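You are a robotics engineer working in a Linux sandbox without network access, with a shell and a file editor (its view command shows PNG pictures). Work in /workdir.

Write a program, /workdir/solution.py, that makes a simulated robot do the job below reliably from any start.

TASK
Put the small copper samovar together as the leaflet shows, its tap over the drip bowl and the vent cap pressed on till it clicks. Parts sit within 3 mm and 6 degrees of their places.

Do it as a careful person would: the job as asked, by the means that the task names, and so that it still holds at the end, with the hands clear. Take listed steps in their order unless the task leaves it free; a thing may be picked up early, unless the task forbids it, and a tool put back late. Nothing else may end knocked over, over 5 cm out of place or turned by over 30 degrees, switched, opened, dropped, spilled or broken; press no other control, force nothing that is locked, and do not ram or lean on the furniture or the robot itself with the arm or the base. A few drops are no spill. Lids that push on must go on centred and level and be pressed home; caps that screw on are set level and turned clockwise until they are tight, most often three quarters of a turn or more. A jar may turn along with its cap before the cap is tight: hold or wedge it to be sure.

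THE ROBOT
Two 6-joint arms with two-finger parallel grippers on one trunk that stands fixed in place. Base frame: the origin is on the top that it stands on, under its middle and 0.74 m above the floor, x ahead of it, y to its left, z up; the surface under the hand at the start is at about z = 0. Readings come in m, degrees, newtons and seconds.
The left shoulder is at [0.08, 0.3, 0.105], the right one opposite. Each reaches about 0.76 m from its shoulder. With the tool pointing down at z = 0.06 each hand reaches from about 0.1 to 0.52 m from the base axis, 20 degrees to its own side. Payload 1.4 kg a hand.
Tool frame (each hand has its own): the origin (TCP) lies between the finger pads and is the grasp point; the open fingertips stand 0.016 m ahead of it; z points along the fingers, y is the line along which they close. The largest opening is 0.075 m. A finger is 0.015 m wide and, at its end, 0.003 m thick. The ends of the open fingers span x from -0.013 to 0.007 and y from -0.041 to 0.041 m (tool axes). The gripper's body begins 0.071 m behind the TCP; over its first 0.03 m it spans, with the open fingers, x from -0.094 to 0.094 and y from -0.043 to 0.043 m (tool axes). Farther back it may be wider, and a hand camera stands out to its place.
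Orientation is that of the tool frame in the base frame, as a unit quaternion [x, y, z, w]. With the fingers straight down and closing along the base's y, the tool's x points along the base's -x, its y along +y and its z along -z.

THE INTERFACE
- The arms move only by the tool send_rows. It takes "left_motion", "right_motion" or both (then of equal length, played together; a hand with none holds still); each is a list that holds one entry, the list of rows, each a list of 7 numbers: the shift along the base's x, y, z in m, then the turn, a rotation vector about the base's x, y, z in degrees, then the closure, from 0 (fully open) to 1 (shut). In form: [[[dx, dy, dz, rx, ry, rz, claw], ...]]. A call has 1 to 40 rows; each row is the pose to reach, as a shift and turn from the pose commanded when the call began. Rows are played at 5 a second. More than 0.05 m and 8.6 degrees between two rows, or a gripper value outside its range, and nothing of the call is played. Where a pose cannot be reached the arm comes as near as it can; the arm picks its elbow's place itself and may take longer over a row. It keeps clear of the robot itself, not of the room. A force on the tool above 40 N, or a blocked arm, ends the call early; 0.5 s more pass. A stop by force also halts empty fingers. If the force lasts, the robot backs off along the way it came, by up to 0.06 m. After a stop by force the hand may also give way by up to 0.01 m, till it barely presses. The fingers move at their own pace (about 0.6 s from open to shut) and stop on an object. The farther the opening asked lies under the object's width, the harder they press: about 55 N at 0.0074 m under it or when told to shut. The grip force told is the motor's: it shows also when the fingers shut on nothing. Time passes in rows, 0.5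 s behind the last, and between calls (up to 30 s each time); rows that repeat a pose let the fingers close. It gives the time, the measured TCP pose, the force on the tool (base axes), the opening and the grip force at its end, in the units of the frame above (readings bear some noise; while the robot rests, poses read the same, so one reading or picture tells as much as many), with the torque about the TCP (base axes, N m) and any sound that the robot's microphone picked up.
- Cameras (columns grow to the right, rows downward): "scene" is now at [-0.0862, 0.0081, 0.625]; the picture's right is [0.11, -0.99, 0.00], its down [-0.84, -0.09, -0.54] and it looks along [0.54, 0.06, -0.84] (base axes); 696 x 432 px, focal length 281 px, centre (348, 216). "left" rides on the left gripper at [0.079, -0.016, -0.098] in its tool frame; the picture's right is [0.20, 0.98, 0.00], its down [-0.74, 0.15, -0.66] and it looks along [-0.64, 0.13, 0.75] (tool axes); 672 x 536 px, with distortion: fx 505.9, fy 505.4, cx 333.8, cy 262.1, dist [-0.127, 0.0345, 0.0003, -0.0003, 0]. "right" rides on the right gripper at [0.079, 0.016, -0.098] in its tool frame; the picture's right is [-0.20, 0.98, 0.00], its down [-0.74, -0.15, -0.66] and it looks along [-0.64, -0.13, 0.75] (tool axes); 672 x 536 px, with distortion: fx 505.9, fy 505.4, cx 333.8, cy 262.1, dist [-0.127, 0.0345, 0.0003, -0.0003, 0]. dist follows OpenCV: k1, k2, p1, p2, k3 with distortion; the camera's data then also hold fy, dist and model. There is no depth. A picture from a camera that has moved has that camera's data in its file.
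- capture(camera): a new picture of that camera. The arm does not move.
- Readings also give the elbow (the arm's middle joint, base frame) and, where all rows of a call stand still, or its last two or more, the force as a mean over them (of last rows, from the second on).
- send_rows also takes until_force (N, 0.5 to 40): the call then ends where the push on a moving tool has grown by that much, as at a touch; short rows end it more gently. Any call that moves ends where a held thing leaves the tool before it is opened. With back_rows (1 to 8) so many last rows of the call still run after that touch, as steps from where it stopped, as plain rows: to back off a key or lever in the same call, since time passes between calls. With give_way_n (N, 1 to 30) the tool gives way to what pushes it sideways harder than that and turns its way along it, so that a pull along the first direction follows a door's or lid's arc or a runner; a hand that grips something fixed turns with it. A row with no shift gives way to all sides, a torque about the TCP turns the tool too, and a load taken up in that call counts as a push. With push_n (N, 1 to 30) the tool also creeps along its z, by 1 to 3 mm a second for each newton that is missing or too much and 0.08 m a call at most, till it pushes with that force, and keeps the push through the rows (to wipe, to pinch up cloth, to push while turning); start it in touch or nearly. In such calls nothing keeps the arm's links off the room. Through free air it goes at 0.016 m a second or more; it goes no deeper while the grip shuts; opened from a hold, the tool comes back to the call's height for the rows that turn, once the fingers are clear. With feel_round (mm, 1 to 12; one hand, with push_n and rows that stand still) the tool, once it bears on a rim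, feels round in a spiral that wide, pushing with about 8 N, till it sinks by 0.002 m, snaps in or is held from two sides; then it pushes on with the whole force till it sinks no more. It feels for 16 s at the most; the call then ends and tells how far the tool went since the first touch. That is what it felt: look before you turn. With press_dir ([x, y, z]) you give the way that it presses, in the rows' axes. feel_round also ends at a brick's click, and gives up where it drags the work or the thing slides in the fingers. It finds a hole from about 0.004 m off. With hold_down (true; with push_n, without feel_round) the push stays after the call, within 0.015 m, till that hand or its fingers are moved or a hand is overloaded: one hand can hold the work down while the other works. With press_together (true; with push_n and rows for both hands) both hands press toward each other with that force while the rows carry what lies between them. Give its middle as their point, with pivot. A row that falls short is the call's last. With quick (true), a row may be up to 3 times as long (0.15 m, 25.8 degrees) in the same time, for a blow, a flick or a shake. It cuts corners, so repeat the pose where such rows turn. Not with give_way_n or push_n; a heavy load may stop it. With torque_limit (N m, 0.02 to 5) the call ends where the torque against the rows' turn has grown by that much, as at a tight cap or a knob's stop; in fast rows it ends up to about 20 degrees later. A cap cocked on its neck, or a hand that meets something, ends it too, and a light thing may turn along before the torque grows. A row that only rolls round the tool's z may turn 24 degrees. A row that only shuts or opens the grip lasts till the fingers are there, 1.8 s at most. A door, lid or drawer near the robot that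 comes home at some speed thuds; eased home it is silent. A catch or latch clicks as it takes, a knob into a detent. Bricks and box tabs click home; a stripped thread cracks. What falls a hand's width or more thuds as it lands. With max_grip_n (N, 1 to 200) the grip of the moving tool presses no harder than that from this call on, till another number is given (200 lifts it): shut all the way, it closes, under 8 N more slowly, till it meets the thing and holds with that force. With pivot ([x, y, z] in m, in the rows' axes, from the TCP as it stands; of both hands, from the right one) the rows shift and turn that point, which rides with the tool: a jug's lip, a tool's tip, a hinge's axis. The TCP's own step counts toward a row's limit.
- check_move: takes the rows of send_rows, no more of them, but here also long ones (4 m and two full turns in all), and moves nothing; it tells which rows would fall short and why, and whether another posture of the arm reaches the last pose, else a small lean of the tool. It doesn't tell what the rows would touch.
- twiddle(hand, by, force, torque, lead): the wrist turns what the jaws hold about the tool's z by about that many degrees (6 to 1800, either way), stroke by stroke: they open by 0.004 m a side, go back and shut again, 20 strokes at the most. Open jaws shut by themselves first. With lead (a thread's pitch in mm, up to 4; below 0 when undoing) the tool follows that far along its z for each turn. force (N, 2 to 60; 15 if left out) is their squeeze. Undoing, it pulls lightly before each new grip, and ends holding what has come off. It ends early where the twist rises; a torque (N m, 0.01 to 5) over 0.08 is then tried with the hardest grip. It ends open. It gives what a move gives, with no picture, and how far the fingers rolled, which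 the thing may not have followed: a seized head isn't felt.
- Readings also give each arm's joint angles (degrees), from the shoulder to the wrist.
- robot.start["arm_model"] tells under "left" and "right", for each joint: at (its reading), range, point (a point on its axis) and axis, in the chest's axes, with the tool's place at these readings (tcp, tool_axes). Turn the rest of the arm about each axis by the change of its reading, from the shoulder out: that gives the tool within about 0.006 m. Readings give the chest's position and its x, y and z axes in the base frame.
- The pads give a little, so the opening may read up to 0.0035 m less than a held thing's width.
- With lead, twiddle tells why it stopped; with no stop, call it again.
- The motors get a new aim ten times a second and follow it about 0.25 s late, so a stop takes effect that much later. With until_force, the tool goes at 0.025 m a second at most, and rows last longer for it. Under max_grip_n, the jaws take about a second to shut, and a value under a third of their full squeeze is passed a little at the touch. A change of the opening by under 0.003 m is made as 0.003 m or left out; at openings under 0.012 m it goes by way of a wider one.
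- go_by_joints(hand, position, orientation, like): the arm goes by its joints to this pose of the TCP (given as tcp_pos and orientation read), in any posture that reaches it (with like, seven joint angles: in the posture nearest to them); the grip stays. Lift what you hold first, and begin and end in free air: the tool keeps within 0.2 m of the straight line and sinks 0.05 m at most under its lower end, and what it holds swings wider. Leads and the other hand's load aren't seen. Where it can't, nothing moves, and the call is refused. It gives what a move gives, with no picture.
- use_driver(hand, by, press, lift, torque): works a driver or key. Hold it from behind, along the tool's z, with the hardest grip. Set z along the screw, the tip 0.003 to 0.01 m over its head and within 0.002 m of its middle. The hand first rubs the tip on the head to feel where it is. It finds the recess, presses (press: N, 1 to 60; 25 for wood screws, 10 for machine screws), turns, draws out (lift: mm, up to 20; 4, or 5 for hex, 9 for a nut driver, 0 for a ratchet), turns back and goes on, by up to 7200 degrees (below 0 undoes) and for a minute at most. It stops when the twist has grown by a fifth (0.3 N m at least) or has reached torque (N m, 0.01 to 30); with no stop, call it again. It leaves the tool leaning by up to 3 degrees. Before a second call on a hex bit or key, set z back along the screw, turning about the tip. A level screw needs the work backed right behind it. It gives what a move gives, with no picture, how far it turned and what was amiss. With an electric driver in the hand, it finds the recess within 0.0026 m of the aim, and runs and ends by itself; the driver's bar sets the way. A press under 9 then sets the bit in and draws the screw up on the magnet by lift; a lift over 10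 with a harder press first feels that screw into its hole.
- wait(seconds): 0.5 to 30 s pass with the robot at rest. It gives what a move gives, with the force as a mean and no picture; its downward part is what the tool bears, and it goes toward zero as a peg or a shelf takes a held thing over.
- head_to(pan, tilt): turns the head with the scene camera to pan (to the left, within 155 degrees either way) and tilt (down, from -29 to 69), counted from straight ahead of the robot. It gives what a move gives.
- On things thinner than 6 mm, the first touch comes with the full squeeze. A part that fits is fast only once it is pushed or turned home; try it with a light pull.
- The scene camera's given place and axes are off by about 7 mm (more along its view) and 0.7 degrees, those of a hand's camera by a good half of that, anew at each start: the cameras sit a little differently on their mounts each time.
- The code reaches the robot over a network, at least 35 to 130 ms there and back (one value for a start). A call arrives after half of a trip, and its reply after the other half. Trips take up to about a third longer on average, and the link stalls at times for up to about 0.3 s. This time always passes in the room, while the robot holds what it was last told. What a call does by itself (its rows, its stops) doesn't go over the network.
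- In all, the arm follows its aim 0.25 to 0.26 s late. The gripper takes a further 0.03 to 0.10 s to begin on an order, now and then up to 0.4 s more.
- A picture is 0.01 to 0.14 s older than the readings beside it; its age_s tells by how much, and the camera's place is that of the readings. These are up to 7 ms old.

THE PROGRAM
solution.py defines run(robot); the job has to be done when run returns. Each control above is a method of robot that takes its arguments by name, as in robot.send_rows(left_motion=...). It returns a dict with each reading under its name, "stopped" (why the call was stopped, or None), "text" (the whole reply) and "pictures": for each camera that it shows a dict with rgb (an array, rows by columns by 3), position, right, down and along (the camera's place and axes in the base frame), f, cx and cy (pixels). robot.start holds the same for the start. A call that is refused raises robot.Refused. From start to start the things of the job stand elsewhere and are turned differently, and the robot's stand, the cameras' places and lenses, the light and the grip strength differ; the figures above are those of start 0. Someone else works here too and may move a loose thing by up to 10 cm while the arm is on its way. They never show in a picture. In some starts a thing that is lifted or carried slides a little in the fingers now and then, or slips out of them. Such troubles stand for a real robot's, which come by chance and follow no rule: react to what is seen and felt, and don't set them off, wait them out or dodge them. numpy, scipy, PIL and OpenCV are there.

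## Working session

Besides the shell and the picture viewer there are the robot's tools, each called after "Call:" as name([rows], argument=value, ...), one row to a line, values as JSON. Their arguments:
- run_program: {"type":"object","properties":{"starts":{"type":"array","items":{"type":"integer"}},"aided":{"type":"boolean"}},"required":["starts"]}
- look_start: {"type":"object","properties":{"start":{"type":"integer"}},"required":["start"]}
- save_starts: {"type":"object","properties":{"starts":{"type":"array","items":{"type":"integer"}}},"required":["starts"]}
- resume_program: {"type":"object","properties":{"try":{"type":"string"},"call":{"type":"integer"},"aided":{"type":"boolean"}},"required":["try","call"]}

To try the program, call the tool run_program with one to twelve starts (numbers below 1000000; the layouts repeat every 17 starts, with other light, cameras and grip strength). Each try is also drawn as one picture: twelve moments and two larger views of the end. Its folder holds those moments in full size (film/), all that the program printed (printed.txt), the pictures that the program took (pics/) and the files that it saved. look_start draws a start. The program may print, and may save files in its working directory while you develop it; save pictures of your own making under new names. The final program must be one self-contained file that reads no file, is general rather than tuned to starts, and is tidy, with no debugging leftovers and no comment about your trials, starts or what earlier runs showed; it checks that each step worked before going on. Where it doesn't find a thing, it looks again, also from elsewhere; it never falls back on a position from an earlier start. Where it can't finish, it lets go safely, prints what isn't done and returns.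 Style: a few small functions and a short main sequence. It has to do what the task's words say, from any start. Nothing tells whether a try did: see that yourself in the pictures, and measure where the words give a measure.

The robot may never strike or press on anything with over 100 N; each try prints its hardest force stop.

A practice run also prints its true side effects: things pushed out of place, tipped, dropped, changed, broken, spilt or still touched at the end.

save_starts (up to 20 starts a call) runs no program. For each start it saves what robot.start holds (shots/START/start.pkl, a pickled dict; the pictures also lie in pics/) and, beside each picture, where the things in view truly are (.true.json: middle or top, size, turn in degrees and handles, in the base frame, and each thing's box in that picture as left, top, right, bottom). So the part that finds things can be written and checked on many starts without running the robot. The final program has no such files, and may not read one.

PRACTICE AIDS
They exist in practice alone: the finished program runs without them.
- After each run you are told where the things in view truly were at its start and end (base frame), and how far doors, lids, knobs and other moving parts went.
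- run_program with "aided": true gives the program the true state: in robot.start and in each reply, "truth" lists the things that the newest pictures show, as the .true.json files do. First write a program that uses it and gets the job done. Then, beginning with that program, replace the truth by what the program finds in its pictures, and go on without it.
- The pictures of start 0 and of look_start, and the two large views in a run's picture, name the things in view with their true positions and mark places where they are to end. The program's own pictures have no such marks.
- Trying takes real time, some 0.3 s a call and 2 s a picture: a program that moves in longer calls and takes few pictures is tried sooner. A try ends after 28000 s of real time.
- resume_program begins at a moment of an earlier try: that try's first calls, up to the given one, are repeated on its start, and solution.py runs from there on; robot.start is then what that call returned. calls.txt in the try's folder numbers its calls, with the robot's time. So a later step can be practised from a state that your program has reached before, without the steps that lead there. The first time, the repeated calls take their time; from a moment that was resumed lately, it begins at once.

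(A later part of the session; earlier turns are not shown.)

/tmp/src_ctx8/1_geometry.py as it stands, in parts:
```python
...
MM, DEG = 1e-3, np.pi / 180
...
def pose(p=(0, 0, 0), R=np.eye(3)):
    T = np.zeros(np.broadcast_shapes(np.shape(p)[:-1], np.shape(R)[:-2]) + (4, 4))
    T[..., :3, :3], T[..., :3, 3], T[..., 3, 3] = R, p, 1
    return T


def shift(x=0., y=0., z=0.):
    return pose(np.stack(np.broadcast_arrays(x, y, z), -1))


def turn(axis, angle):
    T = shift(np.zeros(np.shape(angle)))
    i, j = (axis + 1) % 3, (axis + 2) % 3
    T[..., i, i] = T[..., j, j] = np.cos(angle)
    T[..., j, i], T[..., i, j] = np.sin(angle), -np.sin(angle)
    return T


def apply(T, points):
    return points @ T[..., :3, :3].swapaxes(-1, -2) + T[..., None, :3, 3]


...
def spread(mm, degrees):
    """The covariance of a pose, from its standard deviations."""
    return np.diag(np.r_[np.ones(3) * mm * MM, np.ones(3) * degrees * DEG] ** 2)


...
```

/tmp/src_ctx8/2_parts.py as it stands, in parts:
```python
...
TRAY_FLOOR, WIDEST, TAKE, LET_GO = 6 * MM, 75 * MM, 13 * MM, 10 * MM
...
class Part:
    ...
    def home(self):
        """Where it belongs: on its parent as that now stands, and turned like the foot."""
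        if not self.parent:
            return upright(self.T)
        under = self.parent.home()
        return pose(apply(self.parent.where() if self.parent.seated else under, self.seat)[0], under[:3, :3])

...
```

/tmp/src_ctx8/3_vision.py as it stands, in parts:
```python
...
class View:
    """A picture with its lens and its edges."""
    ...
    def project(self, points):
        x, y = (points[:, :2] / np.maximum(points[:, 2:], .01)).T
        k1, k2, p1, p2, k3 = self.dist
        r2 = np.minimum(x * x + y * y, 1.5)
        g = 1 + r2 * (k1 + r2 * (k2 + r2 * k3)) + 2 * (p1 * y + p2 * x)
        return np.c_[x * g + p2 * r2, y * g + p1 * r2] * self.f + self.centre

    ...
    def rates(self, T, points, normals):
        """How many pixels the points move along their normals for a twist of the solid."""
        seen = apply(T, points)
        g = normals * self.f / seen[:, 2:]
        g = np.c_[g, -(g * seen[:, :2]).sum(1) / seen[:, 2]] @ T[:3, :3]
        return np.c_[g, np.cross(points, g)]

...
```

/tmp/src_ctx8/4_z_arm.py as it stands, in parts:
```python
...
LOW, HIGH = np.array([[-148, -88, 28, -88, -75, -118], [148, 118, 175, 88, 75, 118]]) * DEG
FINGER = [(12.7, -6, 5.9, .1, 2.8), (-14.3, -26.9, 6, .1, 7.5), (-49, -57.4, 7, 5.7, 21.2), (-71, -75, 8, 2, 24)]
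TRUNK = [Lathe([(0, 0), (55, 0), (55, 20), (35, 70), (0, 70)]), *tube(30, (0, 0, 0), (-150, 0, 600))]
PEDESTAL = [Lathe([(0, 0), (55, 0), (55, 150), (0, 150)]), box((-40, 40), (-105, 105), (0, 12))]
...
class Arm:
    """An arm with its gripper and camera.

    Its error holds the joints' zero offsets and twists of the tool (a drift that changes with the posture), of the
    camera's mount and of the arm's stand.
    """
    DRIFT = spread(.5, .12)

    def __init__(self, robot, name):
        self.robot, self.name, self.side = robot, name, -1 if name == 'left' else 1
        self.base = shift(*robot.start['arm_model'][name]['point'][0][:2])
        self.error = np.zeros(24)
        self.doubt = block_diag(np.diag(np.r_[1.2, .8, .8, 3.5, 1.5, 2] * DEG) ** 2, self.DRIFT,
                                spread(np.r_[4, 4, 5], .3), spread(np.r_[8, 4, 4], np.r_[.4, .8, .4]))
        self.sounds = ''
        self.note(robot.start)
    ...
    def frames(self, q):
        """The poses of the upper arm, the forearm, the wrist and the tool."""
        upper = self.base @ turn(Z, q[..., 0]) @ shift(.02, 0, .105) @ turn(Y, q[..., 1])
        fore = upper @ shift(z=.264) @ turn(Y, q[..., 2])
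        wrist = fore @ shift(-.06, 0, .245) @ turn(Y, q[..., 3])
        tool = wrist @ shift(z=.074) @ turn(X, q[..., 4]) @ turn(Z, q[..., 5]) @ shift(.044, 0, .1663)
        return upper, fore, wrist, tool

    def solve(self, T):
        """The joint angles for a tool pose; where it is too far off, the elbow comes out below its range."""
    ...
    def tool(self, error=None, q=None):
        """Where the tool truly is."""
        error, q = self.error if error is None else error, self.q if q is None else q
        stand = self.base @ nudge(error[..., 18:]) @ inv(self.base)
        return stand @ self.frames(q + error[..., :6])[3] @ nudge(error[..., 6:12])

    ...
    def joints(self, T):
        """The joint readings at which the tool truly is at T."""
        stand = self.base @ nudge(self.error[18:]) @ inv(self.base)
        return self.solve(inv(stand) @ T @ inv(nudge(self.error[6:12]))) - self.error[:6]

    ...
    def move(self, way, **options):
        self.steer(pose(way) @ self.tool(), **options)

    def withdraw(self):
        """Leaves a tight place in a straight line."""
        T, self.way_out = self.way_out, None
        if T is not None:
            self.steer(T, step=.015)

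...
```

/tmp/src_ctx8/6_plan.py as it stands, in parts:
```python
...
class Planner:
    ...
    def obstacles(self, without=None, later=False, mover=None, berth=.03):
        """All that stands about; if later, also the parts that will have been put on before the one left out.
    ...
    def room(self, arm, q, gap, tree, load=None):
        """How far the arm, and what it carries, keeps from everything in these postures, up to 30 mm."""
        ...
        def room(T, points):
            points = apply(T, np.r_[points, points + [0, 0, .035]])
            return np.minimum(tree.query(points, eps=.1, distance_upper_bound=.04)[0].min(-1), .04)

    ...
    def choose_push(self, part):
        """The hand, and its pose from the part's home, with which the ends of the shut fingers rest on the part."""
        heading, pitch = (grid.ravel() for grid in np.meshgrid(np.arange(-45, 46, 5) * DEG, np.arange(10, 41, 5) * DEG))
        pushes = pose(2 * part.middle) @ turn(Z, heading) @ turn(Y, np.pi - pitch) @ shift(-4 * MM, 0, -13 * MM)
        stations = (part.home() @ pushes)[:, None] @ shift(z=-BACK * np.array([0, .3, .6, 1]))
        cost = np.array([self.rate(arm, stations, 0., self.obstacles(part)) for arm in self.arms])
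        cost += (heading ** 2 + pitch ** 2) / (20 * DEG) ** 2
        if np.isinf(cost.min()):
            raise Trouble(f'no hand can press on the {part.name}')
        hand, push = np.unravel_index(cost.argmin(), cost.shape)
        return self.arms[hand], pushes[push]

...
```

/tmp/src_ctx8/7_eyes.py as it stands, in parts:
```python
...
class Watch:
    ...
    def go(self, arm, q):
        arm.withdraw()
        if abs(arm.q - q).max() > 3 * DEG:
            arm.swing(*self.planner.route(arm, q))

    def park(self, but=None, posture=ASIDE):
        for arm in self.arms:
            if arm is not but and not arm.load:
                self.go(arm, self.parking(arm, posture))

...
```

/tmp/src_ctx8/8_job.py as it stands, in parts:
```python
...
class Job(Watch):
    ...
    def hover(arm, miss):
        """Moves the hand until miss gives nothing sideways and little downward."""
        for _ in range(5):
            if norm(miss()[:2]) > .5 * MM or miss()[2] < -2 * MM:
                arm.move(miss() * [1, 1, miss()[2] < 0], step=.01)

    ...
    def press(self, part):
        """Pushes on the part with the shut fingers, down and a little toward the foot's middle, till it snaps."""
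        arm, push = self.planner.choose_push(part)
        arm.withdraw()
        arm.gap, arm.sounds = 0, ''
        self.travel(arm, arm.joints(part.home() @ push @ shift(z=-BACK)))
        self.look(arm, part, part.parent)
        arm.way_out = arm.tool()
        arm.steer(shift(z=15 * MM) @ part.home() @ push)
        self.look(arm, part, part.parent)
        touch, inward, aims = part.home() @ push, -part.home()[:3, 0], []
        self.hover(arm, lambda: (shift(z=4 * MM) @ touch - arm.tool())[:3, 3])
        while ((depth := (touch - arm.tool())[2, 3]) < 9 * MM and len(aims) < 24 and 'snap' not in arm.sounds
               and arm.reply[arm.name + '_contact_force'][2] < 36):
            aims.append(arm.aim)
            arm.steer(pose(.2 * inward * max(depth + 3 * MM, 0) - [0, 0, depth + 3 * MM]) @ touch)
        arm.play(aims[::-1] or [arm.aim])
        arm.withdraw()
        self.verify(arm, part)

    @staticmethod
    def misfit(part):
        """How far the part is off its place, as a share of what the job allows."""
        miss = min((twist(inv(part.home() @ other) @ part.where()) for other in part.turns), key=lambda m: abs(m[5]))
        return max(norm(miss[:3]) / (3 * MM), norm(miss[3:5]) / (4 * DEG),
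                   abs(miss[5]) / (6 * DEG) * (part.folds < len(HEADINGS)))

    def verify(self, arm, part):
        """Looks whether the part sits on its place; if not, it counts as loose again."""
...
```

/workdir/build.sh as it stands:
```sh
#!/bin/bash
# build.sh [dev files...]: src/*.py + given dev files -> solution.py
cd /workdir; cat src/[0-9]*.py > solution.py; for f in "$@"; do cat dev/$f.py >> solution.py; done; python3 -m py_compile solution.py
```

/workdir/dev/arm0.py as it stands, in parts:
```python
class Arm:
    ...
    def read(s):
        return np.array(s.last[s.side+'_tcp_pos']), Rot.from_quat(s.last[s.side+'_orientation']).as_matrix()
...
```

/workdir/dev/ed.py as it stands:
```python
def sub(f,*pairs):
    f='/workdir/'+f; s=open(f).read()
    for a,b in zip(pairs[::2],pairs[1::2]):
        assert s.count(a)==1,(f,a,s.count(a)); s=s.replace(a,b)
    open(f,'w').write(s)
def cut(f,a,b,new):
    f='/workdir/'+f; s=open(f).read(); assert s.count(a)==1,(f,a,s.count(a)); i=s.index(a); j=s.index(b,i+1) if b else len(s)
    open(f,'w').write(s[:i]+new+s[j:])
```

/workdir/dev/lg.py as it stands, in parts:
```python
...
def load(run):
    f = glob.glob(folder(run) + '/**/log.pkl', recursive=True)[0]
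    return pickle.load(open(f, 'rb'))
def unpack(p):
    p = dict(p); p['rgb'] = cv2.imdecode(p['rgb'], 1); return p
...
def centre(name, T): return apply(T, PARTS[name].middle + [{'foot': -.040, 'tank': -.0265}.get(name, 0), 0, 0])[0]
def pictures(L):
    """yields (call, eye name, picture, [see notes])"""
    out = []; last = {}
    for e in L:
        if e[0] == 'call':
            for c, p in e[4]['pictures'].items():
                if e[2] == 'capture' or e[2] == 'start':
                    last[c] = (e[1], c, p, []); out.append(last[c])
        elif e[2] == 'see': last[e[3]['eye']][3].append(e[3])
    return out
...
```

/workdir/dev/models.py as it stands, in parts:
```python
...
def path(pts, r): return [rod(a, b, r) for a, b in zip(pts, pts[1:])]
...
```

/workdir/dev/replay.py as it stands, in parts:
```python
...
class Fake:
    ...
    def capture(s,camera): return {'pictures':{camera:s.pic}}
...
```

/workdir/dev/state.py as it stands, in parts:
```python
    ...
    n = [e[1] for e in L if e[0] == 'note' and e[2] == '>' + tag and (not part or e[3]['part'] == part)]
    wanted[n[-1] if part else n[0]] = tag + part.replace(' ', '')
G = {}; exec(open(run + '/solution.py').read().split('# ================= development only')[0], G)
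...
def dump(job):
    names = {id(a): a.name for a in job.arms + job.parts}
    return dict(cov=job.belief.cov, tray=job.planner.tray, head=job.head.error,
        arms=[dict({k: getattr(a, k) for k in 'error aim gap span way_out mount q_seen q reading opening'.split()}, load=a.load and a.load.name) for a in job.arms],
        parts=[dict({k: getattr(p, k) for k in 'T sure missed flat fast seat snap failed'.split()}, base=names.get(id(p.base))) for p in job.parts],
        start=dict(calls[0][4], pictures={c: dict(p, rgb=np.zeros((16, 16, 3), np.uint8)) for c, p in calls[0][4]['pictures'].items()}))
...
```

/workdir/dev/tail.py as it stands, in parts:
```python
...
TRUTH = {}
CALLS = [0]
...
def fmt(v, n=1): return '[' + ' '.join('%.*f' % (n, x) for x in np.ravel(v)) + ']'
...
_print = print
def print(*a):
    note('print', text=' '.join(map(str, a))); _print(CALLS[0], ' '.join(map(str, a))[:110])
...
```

```bash
cd /workdir; export OMP_NUM_THREADS=1; sed -i "s/{k: getattr(p, k) for k in 'T sure/{k: getattr(p, k, False) for k in 'T sure/; s/    wanted\[n\[-1\] if part else n\[0\]\] = tag + part.replace(' ', '')/    for k in n if part else n[:1]: wanted[k] = tag + part.replace(' ', '')/" dev/state.py
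(python3 dev/state.py 025_start67 press; python3 dev/state.py 025_start53 press) 2>&1 | tail -5 &
(python3 dev/state.py 025_start46 press; python3 dev/state.py 026_start56 press) 2>&1 | tail -5; wait; ls dev/states
cat > dev/resume.py <<'EOF'

# ---- resume rig
import base64, zlib
def restore(robot):
    S = pickle.loads(zlib.decompress(base64.b64decode(STATE)))
    now = robot.start; robot.start = S['start']; job = Job(robot); robot.start = now
    by = {a.name: a for a in job.arms + job.parts}
    job.belief.cov, job.planner.tray, job.head.error = S['cov'], S['tray'], S['head']
    for a, d in zip(job.arms, S['arms']):
        vars(a).update(d); a.load = by.get(d['load']); a.reply = now
    for p, d in zip(job.parts, S['parts']):
        vars(p).update(d); p.base = by.get(d['base'])
    return job
def _run(robot):
    experiment(restore(robot))
EOF
cat > dev/rig.sh <<'EOF'
#!/bin/bash
# rig.sh STATEGLOB experiment... : builds the resume program
cd /workdir; f=$(ls dev/states/*$1* | head -1); shift
python3 -c "
import base64,zlib; print('\nSTATE =', base64.b64encode(zlib.compress(open('$f','rb').read())))" > dev/_state.py
./build.sh tail _state resume "$@"; echo $f
EOF
chmod +x dev/rig.sh
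cat > dev/x_watch.py <<'EOF'

def side_view(job, other, target):
    """a posture from which the other hand sees the cap from the side"""
    best = []
    for far in (.22, .27, .32):
      for pitch in np.arange(40, 85, 10) * DEG:
        for head in np.arange(20, 100, 10) * DEG * other.side:
            R = turn(Z, head) @ turn(Y, np.pi - pitch)
            T = pose(target) @ R @ pose(-(other.mount @ shift(0, -.06, far))[:3, 3])
            q = other.joints(T)
            if np.minimum(q - LOW, HIGH - q).min() > 5 * DEG and job.planner.room(other, q[None], WIDEST, job.planner.obstacles())[0] > .025:
                ray = (T @ other.mount)[:3, 2]
                best.append((abs(ray[0]) + abs(ray[2]) + far, q))
    return min(best, key=lambda b: b[0])[1]
def watched(job, cap):
    arm = job.planner.choose_push(cap)[0]; other = job.arms[arm is job.arms[0]]
    job.park(); job.go(other, side_view(job, other, cap.home()[:3, 3]))
    job.park = lambda *a, **k: None
    old = Arm.steer
    def steer(a, *r, **k):
        old(a, *r, **k); a.robot.capture(camera=other.name)
        f = a.reply[a.name + '_contact_force']
        _print(CALLS[0], 'F', fmt(f, 0), 'tool', fmt((a.tool() - cap.home())[:3, 3] / MM), *['%s%s t%d y%d' % (n[:3], fmt((TRUTH[n]['centre'] - C0[n]) / MM, 0), TRUTH[n]['tilt'], TRUTH[n]['yaw'] + 90) for n in ('tank', 'lid', 'vent cap')], a.sounds)
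    other.robot.capture(camera=other.name)
    C0 = {n: np.array(TRUTH[n]['centre']) for n in ('tank', 'lid', 'vent cap')}
    Arm.steer = steer
def experiment(job):
    cap = job.parts[6]; watched(job, cap)
    job.verify = lambda *a: None
    job.press(cap)
EOF
dev/rig.sh 025_start67_press x_watch
```

```text
/workdir/dev/states/025_start46_press_231.pkl
Trying again: the grate met something on the way in.
/workdir/dev/states/026_start56_press_242.pkl
/workdir/dev/states/025_start67_press_281.pkl
/workdir/dev/states/025_start53_press_229.pkl
025_start46_press_231.pkl
025_start53_press_229.pkl
025_start67_press_281.pkl
026_start56_press_242.pkl
029_start1003_press_245.pkl
029_start1003_puttapkey_397.pkl
dev/states/025_start67_press_281.pkl
```

Call:
resume_program(try="025_start67", call=281, aided=true)

```text
start 67: the program ran to its end; ended at 719 s after 40 calls; force stops 0; side effects: none; picture: runs/030_start67/film.png
truly, at the start (base frame, m): iron grate middle [0.164, 0.068, 0.012], turned 0.0 degrees; copper samovar tank middle [0.429, 0.3, 0.07], turned -90.0 degrees; brass tap key middle [0.501, 0.104, 0.028], turned 68.0 degrees; copper samovar lid middle [0.46, -0.03, 0.02], turned -90.0 degrees; brass crown middle [0.526, -0.235, 0.018], turned 88.0 degrees; small white teapot middle [0.154, -0.046, 0.028], turned -106.0 degrees; steel tea infuser middle [0.3, 0.219, 0.026], turned -169.0 degrees; small teapot lid middle [0.339, -0.266, 0.013], turned 136.0 degrees; samovar foot middle [0.36, 0.11, 0.028], turned -90.0 degrees; green tray middle [0.38, 0.11, 0.01], turned -90.0 degrees; samovar leaflet middle [0.698, 0.115, 0.193], turned -91.0 degrees
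truly, at the end (base frame, m): brass drip bowl middle [0.292, 0.111, 0.024], turned 94.0 degrees; copper samovar tank middle [0.374, 0.11, 0.104], turned -91.0 degrees; brass tap key middle [0.317, 0.111, 0.094], turned 89.0 degrees; copper samovar lid middle [0.402, 0.111, 0.138], turned -90.0 degrees; brass crown middle [0.526, -0.235, 0.018], turned 88.0 degrees; small white teapot middle [0.154, -0.046, 0.028], turned -106.0 degrees; steel tea infuser middle [0.3, 0.219, 0.026], turned -169.0 degrees; small teapot lid middle [0.339, -0.266, 0.013], turned 136.0 degrees; brass vent cap middle [0.445, 0.111, 0.145], turned 97.0 degrees; samovar foot middle [0.36, 0.11, 0.028], turned -90.0 degrees; green tray middle [0.38, 0.11, 0.01], turned -90.0 degrees; samovar leaflet middle [0.698, 0.115, 0.193], turned -91.0 degrees
10 F [1 -0 3] tool [-4.9 2.7 46.1] tan[0 0 0] t0 y-1 lid[0 0 0] t0 y0 ven[0 0 0] t0 y191 
13 F [3 -2 3] tool [-2.0 0.5 33.6] tan[0 0 0] t0 y-1 lid[0 0 0] t0 y0 ven[0 0 0] t0 y191 
15 F [5 -3 8] tool [-1.9 0.3 32.2] tan[0 0 0] t0 y-1 lid[0 0 0] t0 y0 ven[1 0 -1] t0 y191 
17 F [2 -2 8] tool [-0.7 -0.2 31.9] tan[1 0 1] t1 y-1 lid[1 0 0] t1 y0 ven[2 0 -1] t1 y191 
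19 F [-2 0 6] tool [1.6 -1.0 30.8] tan[2 0 2] t2 y-1 lid[3 -1 1] t2 y0 ven[4 -2 -1] t2 y190 
21 F [-5 3 5] tool [3.0 -1.8 30.4] tan[3 -1 3] t3 y-1 lid[5 -2 1] t3 y0 ven[6 -2 -1] t3 y190 
23 F [-4 2 8] tool [2.1 -1.1 30.0] tan[3 -1 3] t3 y-1 lid[4 -1 1] t3 y0 ven[5 -2 -1] t2 y191 
25 F [3 -2 16] tool [-0.5 -0.0 28.8] tan[3 0 2] t3 y-1 lid[4 -1 1] t3 y0 ven[4 -1 -2] t4 y191 
27 F [1 0 16] tool [-0.8 -1.8 28.0] tan[4 -1 3] t4 y-1 lid[6 -2 1] t4 y0 ven[5 -2 -2] t3 y191 
29 F [3 -1 17] tool [3.7 -2.7 26.9] tan[6 -2 6] t7 y-1 lid[10 -4 2] t7 y-1 ven[10 -4 -3] t0 y191 
31 F [1 0 18] tool [2.1 -1.2 26.4] tan[6 -2 5] t6 y-1 lid[8 -3 2] t6 y0 ven[9 -3 -3] t1 y191 
33 F [2 -0 19] tool [1.8 -2.3 24.2] tan[6 -2 6] t6 y-1 lid[10 -4 2] t6 y0 ven[10 -4 -3] t1 y191 
35 F [1 1 21] tool [0.4 -1.6 22.9] tan[6 -1 5] t6 y-1 lid[9 -2 2] t6 y0 ven[9 -2 -3] t2 y191 
37 F [2 -0 26] tool [-4.2 1.8 20.2] tan[3 1 2] t3 y-1 lid[4 1 1] t3 y0 ven[4 1 -2] t5 y191 
40 F [2 -0 0] tool [-26.5 0.3 89.5] tan[0 0 0] t0 y-1 lid[1 0 0] t0 y0 ven[1 0 0] t0 y187 
40 calls 40 cpu 4 clock 719.4
```

```bash
cd /workdir; export OMP_NUM_THREADS=1; cat > dev/strip.py <<'EOF'
"""strip.py RUN eye calls size: crops round the cap"""
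from lg import *
L=load(sys.argv[1]); calls=[int(c) for c in sys.argv[3].split(',')]; r=int(sys.argv[4]) if len(sys.argv)>4 else 110; ims=[]; c0=None
for e in L:
    if e[0]=='call' and e[2]=='capture' and e[1] in calls:
        p=unpack(e[4]['pictures'][sys.argv[2]]); v=View(p)
        if c0 is None:
            t=[t for t in e[4]['truth'] if t['name']=='brass vent cap'][0]; c0=v.project(apply(inv(v.T),np.array(t['centre'])))[0]
        im=cv2.resize(cv2.getRectSubPix(p['rgb'][...,::-1].copy(),(2*r,2*r),tuple(map(float,c0))),(480,480),interpolation=cv2.INTER_CUBIC)[::-1,::-1].copy()
        cv2.putText(im,str(e[1]),(5,20),0,.6,(0,0,255),2); ims.append(im)
while len(ims)%3: ims.append(0*ims[0])
cv2.imwrite('/tmp/o.png',np.vstack([np.hstack(ims[k:k+3]) for k in range(0,len(ims),3)]))
EOF
python3 dev/strip.py 030 right 13,17,23,29,33,37 90
```

```text
(no output)
```

View /tmp/o.png

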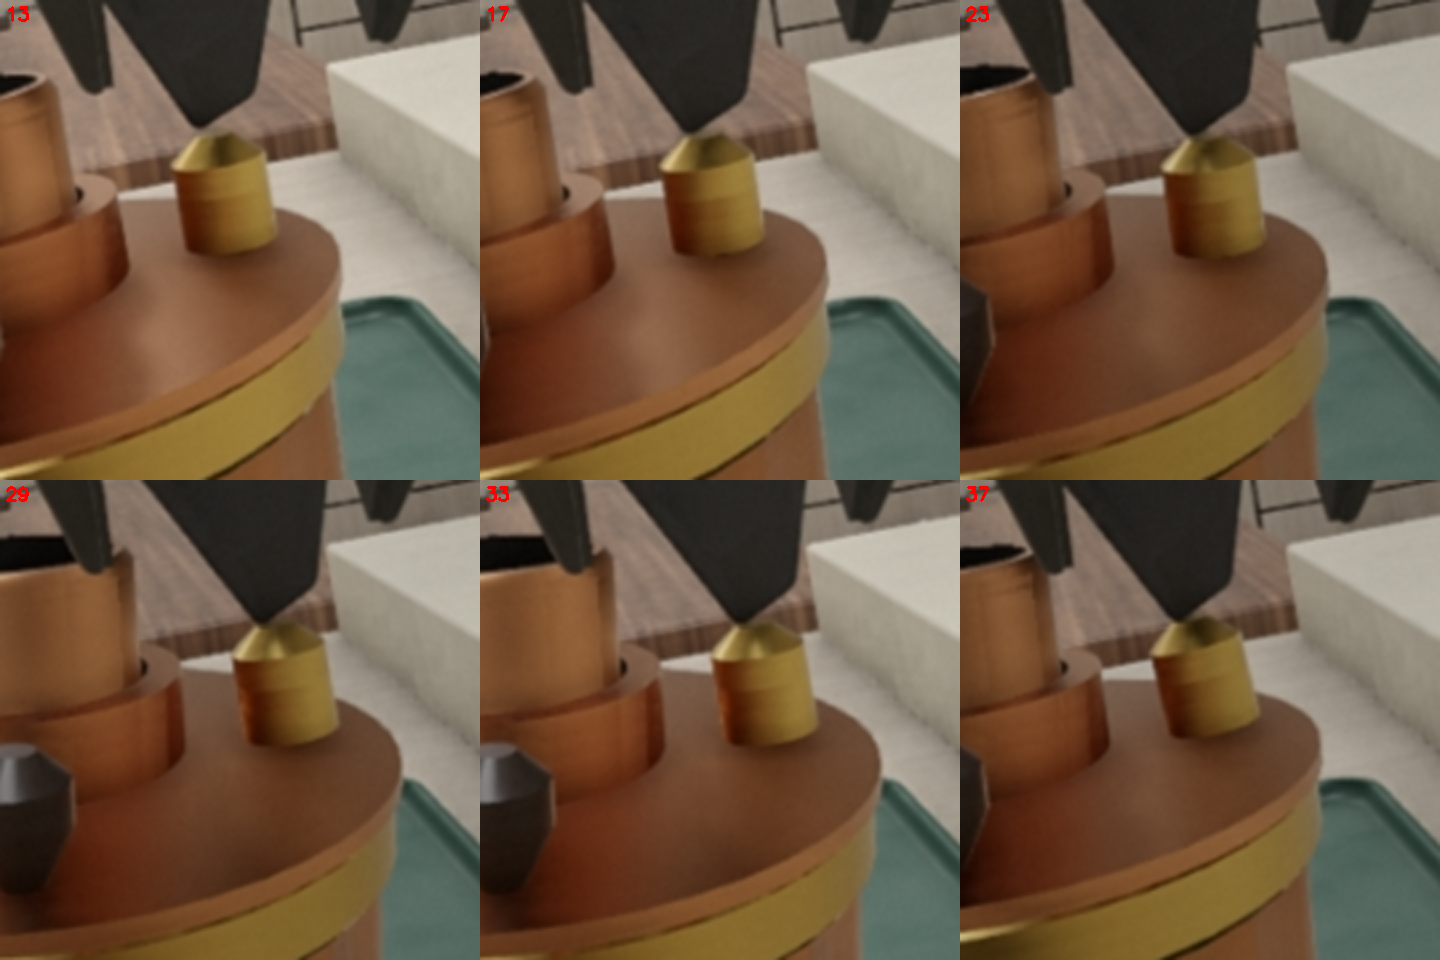

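```bash
cd /workdir; export OMP_NUM_THREADS=1; cat > dev/kfit.py <<'EOF'
from lg import *
class R: pass
for run in ('029_start1003','025_start67','025_start53','027_start55','026_start56'):
    L=load(run); r=R(); r.start=dict(L[0][4]); r.start['pictures']={c:unpack(p) for c,p in r.start['pictures'].items()}
    arms={n:Arm(r,n) for n in ('left','right')}; on=False; D=[]; Tq=[]
    for e in L:
        if e[0]=='call': rep=e[4]
        if e[0]=='note' and e[2] in('>press','>verify'): on=e[2]=='>press'
        if on and e[0]=='note' and e[2]=='play':
            n=e[3]; a=arms[n['arm']]; q=a.solve(n['reading']); qa=a.solve(n['aim'])
            T=a.frames(q)[3]; J=rates(lambda q:a.frames(q)[3],q); J=np.r_[T[:3,:3]@J[:3],T[:3,:3]@J[3:]]
            D.append(q-qa); Tq.append(J.T@np.r_[n['force'],rep[n['arm']+'_torque']])
    D,Tq=np.array(D),np.array(Tq)
    K=[np.polyfit(D[:,j],Tq[:,j],1) for j in range(6)]
    print(run,n['arm'],len(D),'K',fmt([k[0] for k in K],0),'res',fmt([np.std(Tq[:,j]-np.polyval(K[j],D[:,j])) for j in range(6)],2),'range deg',fmt(np.ptp(D,axis=0)/DEG),'tau',fmt(np.ptp(Tq,axis=0)))
    if run.startswith('029'):
        for d,t in zip(D,Tq): print('   ',fmt(d/DEG,2),fmt(t,2))
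EOF
python3 dev/kfit.py
```

```text
029_start1003 left 16 K [82 228 259 6 -0 8] res [0.34 1.64 1.58 1.30 0.11 0.09] range deg [0.3 1.3 1.5 7.1 2.0 1.7] tau [1.1 7.8 8.4 4.2 0.4 0.4]
    [0.10 0.11 0.07 0.40 0.54 0.59] [0.41 -1.00 -2.33 -1.95 -0.19 -0.03]
    [-0.17 -0.19 -0.03 0.87 0.13 -0.42] [0.26 0.64 1.75 1.56 -0.05 0.10]
    [-0.17 0.30 -0.49 1.48 -0.09 -0.55] [-0.44 -1.13 -2.73 -2.14 0.10 -0.23]
    [-0.09 0.20 -0.35 1.43 -0.06 -0.48] [-0.60 -1.55 -2.69 -1.83 0.18 -0.23]
    [-0.07 0.14 -0.25 1.38 -0.05 -0.45] [-0.12 0.28 0.66 0.56 0.07 -0.03]
    [-0.10 -0.06 -0.44 1.45 -0.32 -0.88] [-0.23 -2.78 -3.04 -1.36 0.01 -0.14]
    [-0.09 -0.22 -0.45 0.61 -0.46 -0.64] [-0.24 -1.34 -0.35 0.58 0.04 -0.01]
    [-0.05 -0.46 -0.21 -0.93 -0.58 -0.34] [0.05 -2.21 -0.98 0.42 -0.10 0.02]
    [-0.09 -0.65 -0.22 -1.95 -0.58 -0.06] [-0.48 -3.84 -3.57 -1.29 0.03 -0.06]
    [-0.09 -0.70 -0.43 -2.64 -0.56 0.24] [-0.31 -2.97 -0.90 0.95 0.02 0.11]
    [0.04 -0.90 -0.40 -3.66 -0.40 0.42] [-0.52 -5.24 -4.58 -1.41 0.08 -0.02]
    [0.02 -0.91 -0.69 -4.43 -0.40 0.48] [-0.17 -5.71 -4.79 -1.33 -0.00 -0.03]
    [-0.03 -1.01 -0.80 -5.65 -0.56 0.12] [0.08 -6.48 -5.68 -1.78 -0.18 0.01]
    [-0.11 -0.55 -0.46 -2.49 -1.47 -0.28] [0.43 -2.11 -2.24 -0.87 -0.11 -0.07]
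    [-0.01 -0.47 0.51 -0.46 -0.01 0.82] [0.37 1.25 2.68 2.06 -0.14 0.22]
    [0.01 -0.18 0.73 -0.89 -0.07 0.52] [0.45 1.30 1.19 0.42 -0.17 0.09]
025_start67 left 88 K [62 301 202 10 12 9] res [0.32 1.71 2.43 1.20 0.12 0.07] range deg [0.5 2.2 2.5 12.1 2.7 1.1] tau [1.9 12.3 11.7 5.1 0.9 0.3]
025_start53 right 34 K [-2 305 170 10 12 8] res [0.30 1.75 2.28 1.28 0.10 0.08] range deg [0.5 1.7 2.4 10.4 2.7 1.6] tau [1.4 10.7 10.6 4.6 0.8 0.4]
027_start55 right 14 K [10 182 1 9 10 9] res [0.21 2.31 2.62 1.70 0.08 0.04] range deg [0.2 2.0 2.8 5.8 1.5 0.9] tau [0.6 8.8 7.7 5.3 0.4 0.2]
026_start56 left 39 K [61 293 155 7 11 6] res [0.35 1.87 2.41 1.66 0.10 0.04] range deg [0.6 1.9 2.3 12.0 1.9 1.6] tau [1.9 11.5 10.7 5.1 0.7 0.2]
```

```bash
cd /workdir; export OMP_NUM_THREADS=1; cat > dev/kfit2.py <<'EOF'
from lg import *
class R: pass
for run in ('029_start1003','025_start67','025_start46','025_start53','026_start56','027_start60'):
    L=load(run); r=R(); r.start=dict(L[0][4]); r.start['pictures']={c:unpack(p) for c,p in r.start['pictures'].items()}
    arms={n:Arm(r,n) for n in ('left','right')}; on=False; rows=[]
    for e in L:
        if e[0]=='call': rep=e[4]
        if e[0]=='note' and e[2] in('>press','>verify'): on=e[2]=='>press'
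        if on and e[0]=='note' and e[2]=='play' and e[3]['force'][2]>12 and not rep.get('heard'):
            n=e[3]; a=arms[n['arm']]; q=a.solve(n['reading']); qa=a.solve(n['aim'])
            f=lambda q:a.frames(q)[3]@shift(.006,0,.0127)
            J=f(q)[:3,:3]@rates(f,q)[:3]
            rows.append(np.r_[(qa-q)/DEG,J.T@[0,0,-1],J.T@[-1,0,0],n['force']])
    rows=np.array(rows); m=rows.mean(0); F=m[20]
    print(run,len(rows),'dq',fmt(m[:6],2),'F',fmt(m[18:]),'\n   down',fmt(m[6:12],3),'in',fmt(m[12:18],3),'K(s=.15)',fmt(F*(m[6:12]+.15*m[12:18])/(m[:6]*DEG),0))
    if len(rows)>8: print('   slope per deg of j2',fmt([np.polyfit(rows[:,1],rows[:,j],1)[0] for j in (0,1,2,3,4,5,20)],2),'offset',fmt([np.polyfit(rows[:,1],rows[:,j],1)[1] for j in (0,1,2,3,4,5,20)],2))
EOF
python3 dev/kfit2.py; sed -n 1,30p dev/stiff.py | cut -c1-200
```

```text
029_start1003 3 dq [-0.01 0.94 0.63 4.58 0.45 -0.34] F [1.7 -1.2 14.6] 
   down [0.000 0.413 0.323 0.076 0.008 0.003] in [-0.198 -0.046 0.172 0.217 0.082 -0.003] K(s=.15) [2756 362 464 20 38 -5]
025_start67 28 dq [0.07 0.96 1.21 6.67 0.85 -0.09] F [1.6 -0.1 18.2] 
   down [0.000 0.409 0.300 0.054 0.010 -0.001] in [-0.185 -0.037 0.178 0.225 0.077 -0.009] K(s=.15) [-441 437 282 14 26 24]
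   slope per deg of j2 [-0.06 1.00 0.24 6.40 1.34 -0.09 10.66] offset [0.12 0.00 0.98 0.50 -0.44 -0.00 7.92]
025_start46 15 dq [-0.09 1.36 0.54 6.88 0.82 -0.12] F [1.8 -0.4 18.1] 
   down [0.000 0.410 0.307 0.060 0.013 -0.001] in [-0.190 -0.039 0.175 0.221 0.079 -0.008] K(s=.15) [343 308 642 14 31 17]
   slope per deg of j2 [0.26 1.00 0.60 7.68 1.58 0.98 12.39] offset [-0.44 0.00 -0.28 -3.56 -1.33 -1.46 1.22]
025_start53 7 dq [-0.02 0.98 0.93 6.40 -1.12 -0.06] F [1.6 0.3 17.4] 
   down [0.000 0.408 0.316 0.069 -0.008 -0.002] in [0.267 -0.037 0.153 0.191 -0.112 0.015] K(s=.15) [-2492 407 364 15 22 -7]
026_start56 10 dq [-0.16 1.09 0.56 6.85 0.73 -0.23] F [1.0 0.1 15.6] 
   down [-0.000 0.466 0.341 0.096 0.002 -0.001] in [-0.295 -0.041 0.143 0.189 0.108 -0.030] K(s=.15) [248 375 581 16 23 20]
   slope per deg of j2 [-0.08 1.00 -0.19 5.39 0.60 -0.05 5.95] offset [-0.07 -0.00 0.77 0.98 0.07 -0.17 9.06]
027_start60 3 dq [-0.01 0.75 0.82 4.88 0.25 -0.10] F [2.0 -1.8 13.8] 
   down [0.000 0.465 0.330 0.086 0.006 -0.001] in [-0.290 -0.039 0.141 0.193 0.106 -0.029] K(s=.15) [2554 485 340 19 69 48]
from lg import *
class R: pass
for run,c0,c1 in (('012_start4',212,227),('012_start1',262,275)):
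    L=load(run); r=R(); st=dict(L[0][4]); st['pictures']={c:unpack(p) for c,p in st['pictures'].items()}; r.start=st
    arms={n:Arm(r,n) for n in('left','right')}; D=[];T=[]; last=None
    for e in L:
        if e[0]=='call': last=e[4]
        elif e[2]=='play' and c0<=e[1]<=c1:
            n=e[3]; a=arms[n['arm']]; q=a.solve(n['reading']); dq=q-a.solve(n['aim'])
            Tq=a.frames(q)[3]; J=twist(inv(Tq)@a.frames(q+1e-6*np.eye(6))[3]).T/1e-6; J=block_diag(Tq[:3,:3],Tq[:3,:3])@J
            tau=J.T@np.r_[last[n['arm']+'_contact_force'],last[n['arm']+'_torque']]
            D.append(dq); T.append(tau); print(e[1],fmt(dq/DEG,2),fmt(tau,2),fmt(last[n['arm']+'_torque'],2))
    D=np.array(D);T=np.array(T); D-=D.mean(0);T-=T.mean(0)
    K=(D*T).sum(0)/(D*D).sum(0); print(run,len(D),'K',fmt(K),'q',fmt(q/DEG))
```

```bash
cd /workdir; export OMP_NUM_THREADS=1; python3 - <<'EOF'
import sys; sys.path.insert(0,'dev')
from ed import *
sub('src/4_z_arm.py',
'''    DRIFT = spread(.5, .12)
''','''    DRIFT, STIFFNESS = spread(.5, .12), np.array([300, 300, 300, 11, 11, 11])
''',
'''    def withdraw(self):
''','''    def bear_on(self, point, force, way):
        """Shifts the aim that way, and on by as much as the soft joints need for this much more force at the point."""
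        J = self.reading[:3, :3] @ rates(lambda q: self.frames(q)[3] @ pose(point), self.q)[:3]
        self.play([pose(way) @ self.frames(self.solve(self.aim) + force @ J / self.STIFFNESS)[3]])

    def withdraw(self):
''')
sub('src/4_z_arm.py','TRUNK = [','TIP = np.array([5.9, 0, 12.7]) * MM\nTRUNK = [')
sub('src/6_plan.py',
'''        pushes = pose(2 * part.middle) @ turn(Z, heading) @ turn(Y, np.pi - pitch) @ shift(-4 * MM, 0, -13 * MM)
''','''        pushes = shift(MM, 0, 2 * part.middle[2]) @ turn(Z, heading) @ turn(Y, np.pi - pitch) @ pose(-TIP)
''')
cut('src/8_job.py','        touch, inward, aims = ','        arm.play(aims[::-1]','''        touch, inward, aims = part.home() @ push, -part.home()[:3, 0], []

        def miss():
            return apply(touch, TIP)[0] - apply(arm.tool(), TIP)[0]

        self.hover(arm, lambda: miss() + [0, 0, 5 * MM])
        blocked = 0
        while blocked < 2.5 * MM and miss()[2] < 3 * MM:
            aims.append(arm.aim)
            before = miss()
            arm.move(np.r_[.6 * before[:2], -2 * MM], step=.003)
            blocked = max(0, blocked + 2 * MM + before[2] - miss()[2]) * (miss()[2] > -4 * MM)
        for _ in range(12):
            if 'snap' in arm.sounds or arm.reply[arm.name + '_contact_force'][2] > 36:
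                break
            aims.append(arm.aim)
            arm.bear_on(TIP, 2.5 * (SLOPE * inward - [0, 0, 1]), miss() * [GAIN, GAIN, 0])
''')
cut('dev/x_watch.py','    old = Arm.steer',None,'''    old = Arm.play; rows = []
    def play(a, *r, **k):
        old(a, *r, **k); m = (apply(a.tool(), TIP)[0] - apply(cap.home(), 2 * cap.middle)[0]) / MM
        if m[2] < 4.5 or m[2] > 40 and rows:
            a.robot.capture(camera=other.name); c, l = TRUTH['vent cap'], TRUTH['lid']
            rows.append('%s%.0fN t%d/%d%s%s' % (fmt(m, 0), a.reply[a.name + '_contact_force'][2], l['tilt'], c['tilt'], ' y%d' % (l['yaw'] + 90) if abs(l['yaw'] + 90) > 1 else '', ' SNAP' * ('snap' in a.sounds)))
    Arm.play = play
    return rows
def experiment(job):
    cap = job.parts[6]; rows = watched(job, cap)
    job.verify = lambda *a: None
    job.press(cap); _print(*rows, sep=' | ')
''')
EOF
echo "SLOPE, GAIN = .2, .5" > dev/_par.py; dev/rig.sh 025_start67_press x_watch _par
```

```text
dev/states/025_start67_press_281.pkl
```

Call:
resume_program(try="025_start67", call=281, aided=true)

```text
start 67: the program ran to its end; ended at 714 s after 29 calls; force stops 0; side effects: none; picture: runs/031_start67/film.png
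truly, at the start (base frame, m): iron grate middle [0.164, 0.068, 0.012], turned 0.0 degrees; copper samovar tank middle [0.429, 0.3, 0.07], turned -90.0 degrees; brass tap key middle [0.501, 0.104, 0.028], turned 68.0 degrees; copper samovar lid middle [0.46, -0.03, 0.02], turned -90.0 degrees; brass crown middle [0.526, -0.235, 0.018], turned 88.0 degrees; small white teapot middle [0.154, -0.046, 0.028], turned -106.0 degrees; steel tea infuser middle [0.3, 0.219, 0.026], turned -169.0 degrees; small teapot lid middle [0.339, -0.266, 0.013], turned 136.0 degrees; samovar foot middle [0.36, 0.11, 0.028], turned -90.0 degrees; green tray middle [0.38, 0.11, 0.01], turned -90.0 degrees; samovar leaflet middle [0.698, 0.115, 0.193], turned -91.0 degrees
truly, at the end (base frame, m): brass drip bowl middle [0.292, 0.111, 0.024], turned 94.0 degrees; copper samovar tank middle [0.374, 0.11, 0.104], turned -91.0 degrees; brass tap key middle [0.317, 0.111, 0.094], turned 89.0 degrees; copper samovar lid middle [0.401, 0.111, 0.138], turned -90.0 degrees; brass crown middle [0.526, -0.235, 0.018], turned 88.0 degrees; small white teapot middle [0.154, -0.046, 0.028], turned -106.0 degrees; steel tea infuser middle [0.3, 0.219, 0.026], turned -169.0 degrees; small teapot lid middle [0.339, -0.266, 0.013], turned 136.0 degrees; brass vent cap middle [0.444, 0.111, 0.143], turned 101.0 degrees; samovar foot middle [0.36, 0.11, 0.028], turned -90.0 degrees; green tray middle [0.38, 0.11, 0.01], turned -90.0 degrees; samovar leaflet middle [0.698, 0.115, 0.193], turned -91.0 degrees
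[2 -0 4]2N t0/0 | [1 -1 1]6N t0/1 | [1 -0 0]8N t0/1 | [4 -1 -0]9N t1/3 | [3 -1 -1]12N t1/3 | [1 -0 -1]10N t0/2 | [-1 1 -2]13N t0/5 | [-2 1 -4]15N t0/4 SNAP | [-29 -5 55]-2N t0/1 SNAP
29 calls 29 cpu 4 clock 714.0
```

```bash
cd /workdir; export OMP_NUM_THREADS=1; cat > dev/rig.sh <<'EOF'
#!/bin/bash
# rig.sh STATEGLOB experiment... : builds the resume program with all matching states
cd /workdir; g=$1; shift
python3 -c "
import base64,zlib,glob,pickle
print('\nSTATE =', base64.b64encode(zlib.compress(pickle.dumps([pickle.load(open(f,'rb')) for f in glob.glob('dev/states/*$g*')]))))" > dev/_state.py
./build.sh tail _state resume "$@"; ls dev/states/*$g* | xargs -n1 basename | tr '\n' ' '
EOF
python3 - <<'EOF'
import sys; sys.path.insert(0,'dev')
from ed import *
sub('dev/resume.py','S = pickle.loads(zlib.decompress(base64.b64decode(STATE)))',"S = min(pickle.loads(zlib.decompress(base64.b64decode(STATE))), key=lambda S: sum(norm(a['reading'][:3, 3] - robot.start[n + '_tcp_pos']) for a, n in zip(S['arms'], ('left', 'right'))))")
EOF
echo "SLOPE, GAIN = .15, .5" > dev/_par.py; dev/rig.sh _press_ x_watch _par; ls -la solution.py
```

```text
025_start46_press_231.pkl 025_start53_press_229.pkl 025_start67_press_281.pkl 026_start56_press_242.pkl 029_start1003_press_245.pkl -rw-r--r-- 1 agent agent 733772 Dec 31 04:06 solution.py
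```

Call:
resume_program(try="029_start1003", call=245, aided=true)

```text
start 1003: the program ran to its end; ended at 503 s after 39 calls; force stops 0; side effects: none; picture: runs/032_start1003/film.png
truly, at the start (base frame, m): iron grate middle [0.125, 0.156, 0.012], turned -170.0 degrees; brass drip bowl middle [0.17, 0.35, 0.013], turned -144.0 degrees; copper samovar tank middle [0.47, 0.3, 0.07], turned 164.0 degrees; brass tap key middle [0.551, -0.093, 0.022], turned -71.0 degrees; copper samovar lid middle [0.46, -0.03, 0.02], turned -90.0 degrees; brass crown middle [0.508, -0.168, 0.024], turned -12.0 degrees; small white teapot middle [0.449, -0.284, 0.028], turned 157.0 degrees; steel tea infuser middle [0.314, 0.384, 0.026], turned -93.0 degrees; small teapot lid middle [0.149, 0.01, 0.013], turned -65.0 degrees; brass vent cap middle [0.185, 0.246, 0.009], turned -155.0 degrees; samovar foot middle [0.36, 0.11, 0.028], turned -90.0 degrees; green tray middle [0.38, 0.11, 0.01], turned -90.0 degrees; samovar leaflet middle [0.705, 0.136, 0.193], turned -90.0 degrees
truly, at the end (base frame, m): brass drip bowl middle [0.292, 0.109, 0.024], turned 157.0 degrees; copper samovar tank middle [0.374, 0.11, 0.104], turned -89.0 degrees; brass tap key middle [0.316, 0.109, 0.094], turned -100.0 degrees; copper samovar lid middle [0.4, 0.109, 0.138], turned -90.0 degrees; brass crown middle [0.508, -0.168, 0.024], turned -12.0 degrees; small white teapot middle [0.449, -0.284, 0.028], turned 157.0 degrees; steel tea infuser middle [0.314, 0.384, 0.026], turned -93.0 degrees; small teapot lid middle [0.149, 0.01, 0.013], turned -65.0 degrees; brass vent cap middle [0.443, 0.109, 0.143], turned 160.0 degrees; samovar foot middle [0.36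, 0.11, 0.028], turned -90.0 degrees; green tray middle [0.38, 0.11, 0.01], turned -90.0 degrees; samovar leaflet middle [0.705, 0.136, 0.193], turned -90.0 degrees
[2 0 3]2N t0/0 | [2 -0 2]3N t0/0 | [2 -0 2]2N t0/0 | [1 -0 3]-1N t0/0 | [1 -0 3]3N t0/0 | [1 -0 2]6N t0/0 | [1 0 1]7N t0/1 | [1 -1 1]8N t0/0 | [-0 -0 0]11N t0/1 | [-1 0 -1]5N t0/1 | [-2 1 -1]11N t0/1 | [-3 1 -2]14N t0/3 | [-2 1 -3]13N t0/0 SNAP | [2 -1 4]-4N t0/0 SNAP | [-27 2 58]-4N t0/0 SNAP
39 calls 39 cpu 4 clock 503.1
```

Call:
resume_program(try="025_start53", call=229, aided=true)

```text
start 53: the program ran to its end; ended at 452 s after 38 calls; force stops 0; side effects: none; picture: runs/033_start53/film.png
truly, at the start (base frame, m): iron grate middle [0.141, 0.206, 0.012], turned -90.0 degrees; brass drip bowl middle [0.219, 0.082, 0.019], turned 6.0 degrees; copper samovar tank middle [0.407, 0.228, 0.07], turned -106.0 degrees; brass tap key middle [0.183, -0.154, 0.028], turned 112.0 degrees; copper samovar lid middle [0.42, -0.248, 0.02], turned 0.0 degrees; brass crown middle [0.38, -0.428, 0.018], turned 153.0 degrees; small white teapot middle [0.261, -0.297, 0.034], turned 2.0 degrees; steel tea infuser middle [0.062, 0.11, 0.02], turned -31.0 degrees; small teapot lid middle [0.058, -0.15, 0.013], turned 34.0 degrees; brass vent cap middle [0.263, -0.193, 0.015], turned -155.0 degrees; samovar foot middle [0.31, -0.04, 0.028], turned -90.0 degrees; green tray middle [0.33, -0.04, 0.01], turned -90.0 degrees; samovar leaflet middle [0.651, -0.053, 0.193], turned -89.0 degrees
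truly, at the end (base frame, m): brass drip bowl middle [0.242, -0.039, 0.024], turned 7.0 degrees; copper samovar tank middle [0.324, -0.039, 0.104], turned -90.0 degrees; brass tap key middle [0.266, -0.04, 0.094], turned 87.0 degrees; copper samovar lid middle [0.351, -0.039, 0.138], turned -90.0 degrees; small white teapot middle [0.261, -0.297, 0.034], turned 2.0 degrees; steel tea infuser middle [0.062, 0.11, 0.02], turned -31.0 degrees; small teapot lid middle [0.058, -0.15, 0.013], turned 34.0 degrees; brass vent cap middle [0.394, -0.039, 0.143], turned -63.0 degrees; samovar foot middle [0.31, -0.04, 0.028], turned -90.0 degrees; green tray middle [0.33, -0.04, 0.01], turned -90.0 degrees; samovar leaflet middle [0.651, -0.053, 0.193], turned -89.0 degrees
[2 -1 4]4N t0/0 | [2 -0 3]1N t0/0 | [2 -0 3]1N t0/0 | [1 0 2]2N t0/0 | [1 -0 1]7N t0/1 | [1 0 1]7N t0/1 | [1 0 0]4N t0/1 | [0 1 -1]7N t0/1 | [-0 0 -1]10N t0/1 | [-1 -1 -2]13N t0/1 | [-1 -2 -3]13N t0/7 | [-2 -1 -4]17N t0/4 SNAP | [3 2 4]-4N t0/0 SNAP | [-27 -0 58]-4N t0/0 SNAP
38 calls 38 cpu 5 clock 451.8
```

Call:
resume_program(try="026_start56", call=242, aided=true)

```text
start 56: the program ran to its end; ended at 520 s after 38 calls; force stops 0; side effects: none; picture: runs/034_start56/film.png
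truly, at the start (base frame, m): iron grate middle [0.178, -0.183, 0.012], turned -57.0 degrees; brass drip bowl middle [0.269, 0.297, 0.019], turned -141.0 degrees; copper samovar tank middle [0.454, 0.239, 0.07], turned -100.0 degrees; brass tap key middle [0.437, -0.383, 0.022], turned 150.0 degrees; copper samovar lid middle [0.46, -0.13, 0.02], turned -90.0 degrees; brass crown middle [0.534, -0.343, 0.018], turned -93.0 degrees; small white teapot middle [0.353, -0.271, 0.034], turned 88.0 degrees; steel tea infuser middle [0.137, 0.13, 0.02], turned 68.0 degrees; small teapot lid middle [0.27, -0.177, 0.019], turned -60.0 degrees; brass vent cap middle [0.335, -0.082, 0.015], turned -156.0 degrees; samovar foot middle [0.36, 0.01, 0.028], turned -90.0 degrees; green tray middle [0.38, 0.01, 0.01], turned -90.0 degrees; samovar leaflet middle [0.702, -0.017, 0.193], turned -88.0 degrees
truly, at the end (base frame, m): brass drip bowl middle [0.291, 0.01, 0.024], turned 158.0 degrees; copper samovar tank middle [0.374, 0.01, 0.104], turned -89.0 degrees; brass tap key middle [0.317, 0.009, 0.094], turned -90.0 degrees; copper samovar lid middle [0.401, 0.011, 0.138], turned -90.0 degrees; brass crown middle [0.534, -0.343, 0.018], turned -93.0 degrees; small white teapot middle [0.353, -0.271, 0.034], turned 88.0 degrees; steel tea infuser middle [0.137, 0.13, 0.02], turned 68.0 degrees; small teapot lid middle [0.27, -0.177, 0.019], turned -60.0 degrees; brass vent cap middle [0.444, 0.01, 0.143], turned -108.0 degrees; samovar foot middle [0.36, 0.01, 0.028], turned -90.0 degrees; green tray middle [0.38, 0.01, 0.01], turned -90.0 degrees; samovar leaflet middle [0.702, -0.017, 0.193], turned -88.0 degrees
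[2 0 1]4N t0/0 | [2 -1 1]5N t0/0 | [0 -0 1]5N t0/0 | [-0 -0 1]4N t0/0 | [1 -0 3]-3N t0/0 | [1 -0 1]5N t0/1 | [1 -0 1]7N t0/1 | [1 -1 -0]8N t0/2 | [1 -0 -1]10N t0/1 | [1 1 -1]12N t0/1 | [-0 0 -2]5N t0/1 | [-2 2 -4]13N t0/6 | [-2 1 -5]16N t0/2 SNAP | [-31 10 54]-3N t0/0 SNAP
38 calls 38 cpu 5 clock 519.6
```

```bash
cd /workdir; export OMP_NUM_THREADS=1; sed -i "s/if 'snap' in arm.sounds or arm.reply\[arm.name + '_contact_force'\]\[2\] > 36:/if STOP and 'snap' in arm.sounds or arm.reply[arm.name + '_contact_force'][2] > 32:/" src/8_job.py; echo "SLOPE, GAIN, STOP = .06, .7, 0" > dev/_par.py; dev/rig.sh _press_ x_watch _par
```

```text
025_start46_press_231.pkl 025_start53_press_229.pkl 025_start67_press_281.pkl 026_start56_press_242.pkl 029_start1003_press_245.pkl 
```

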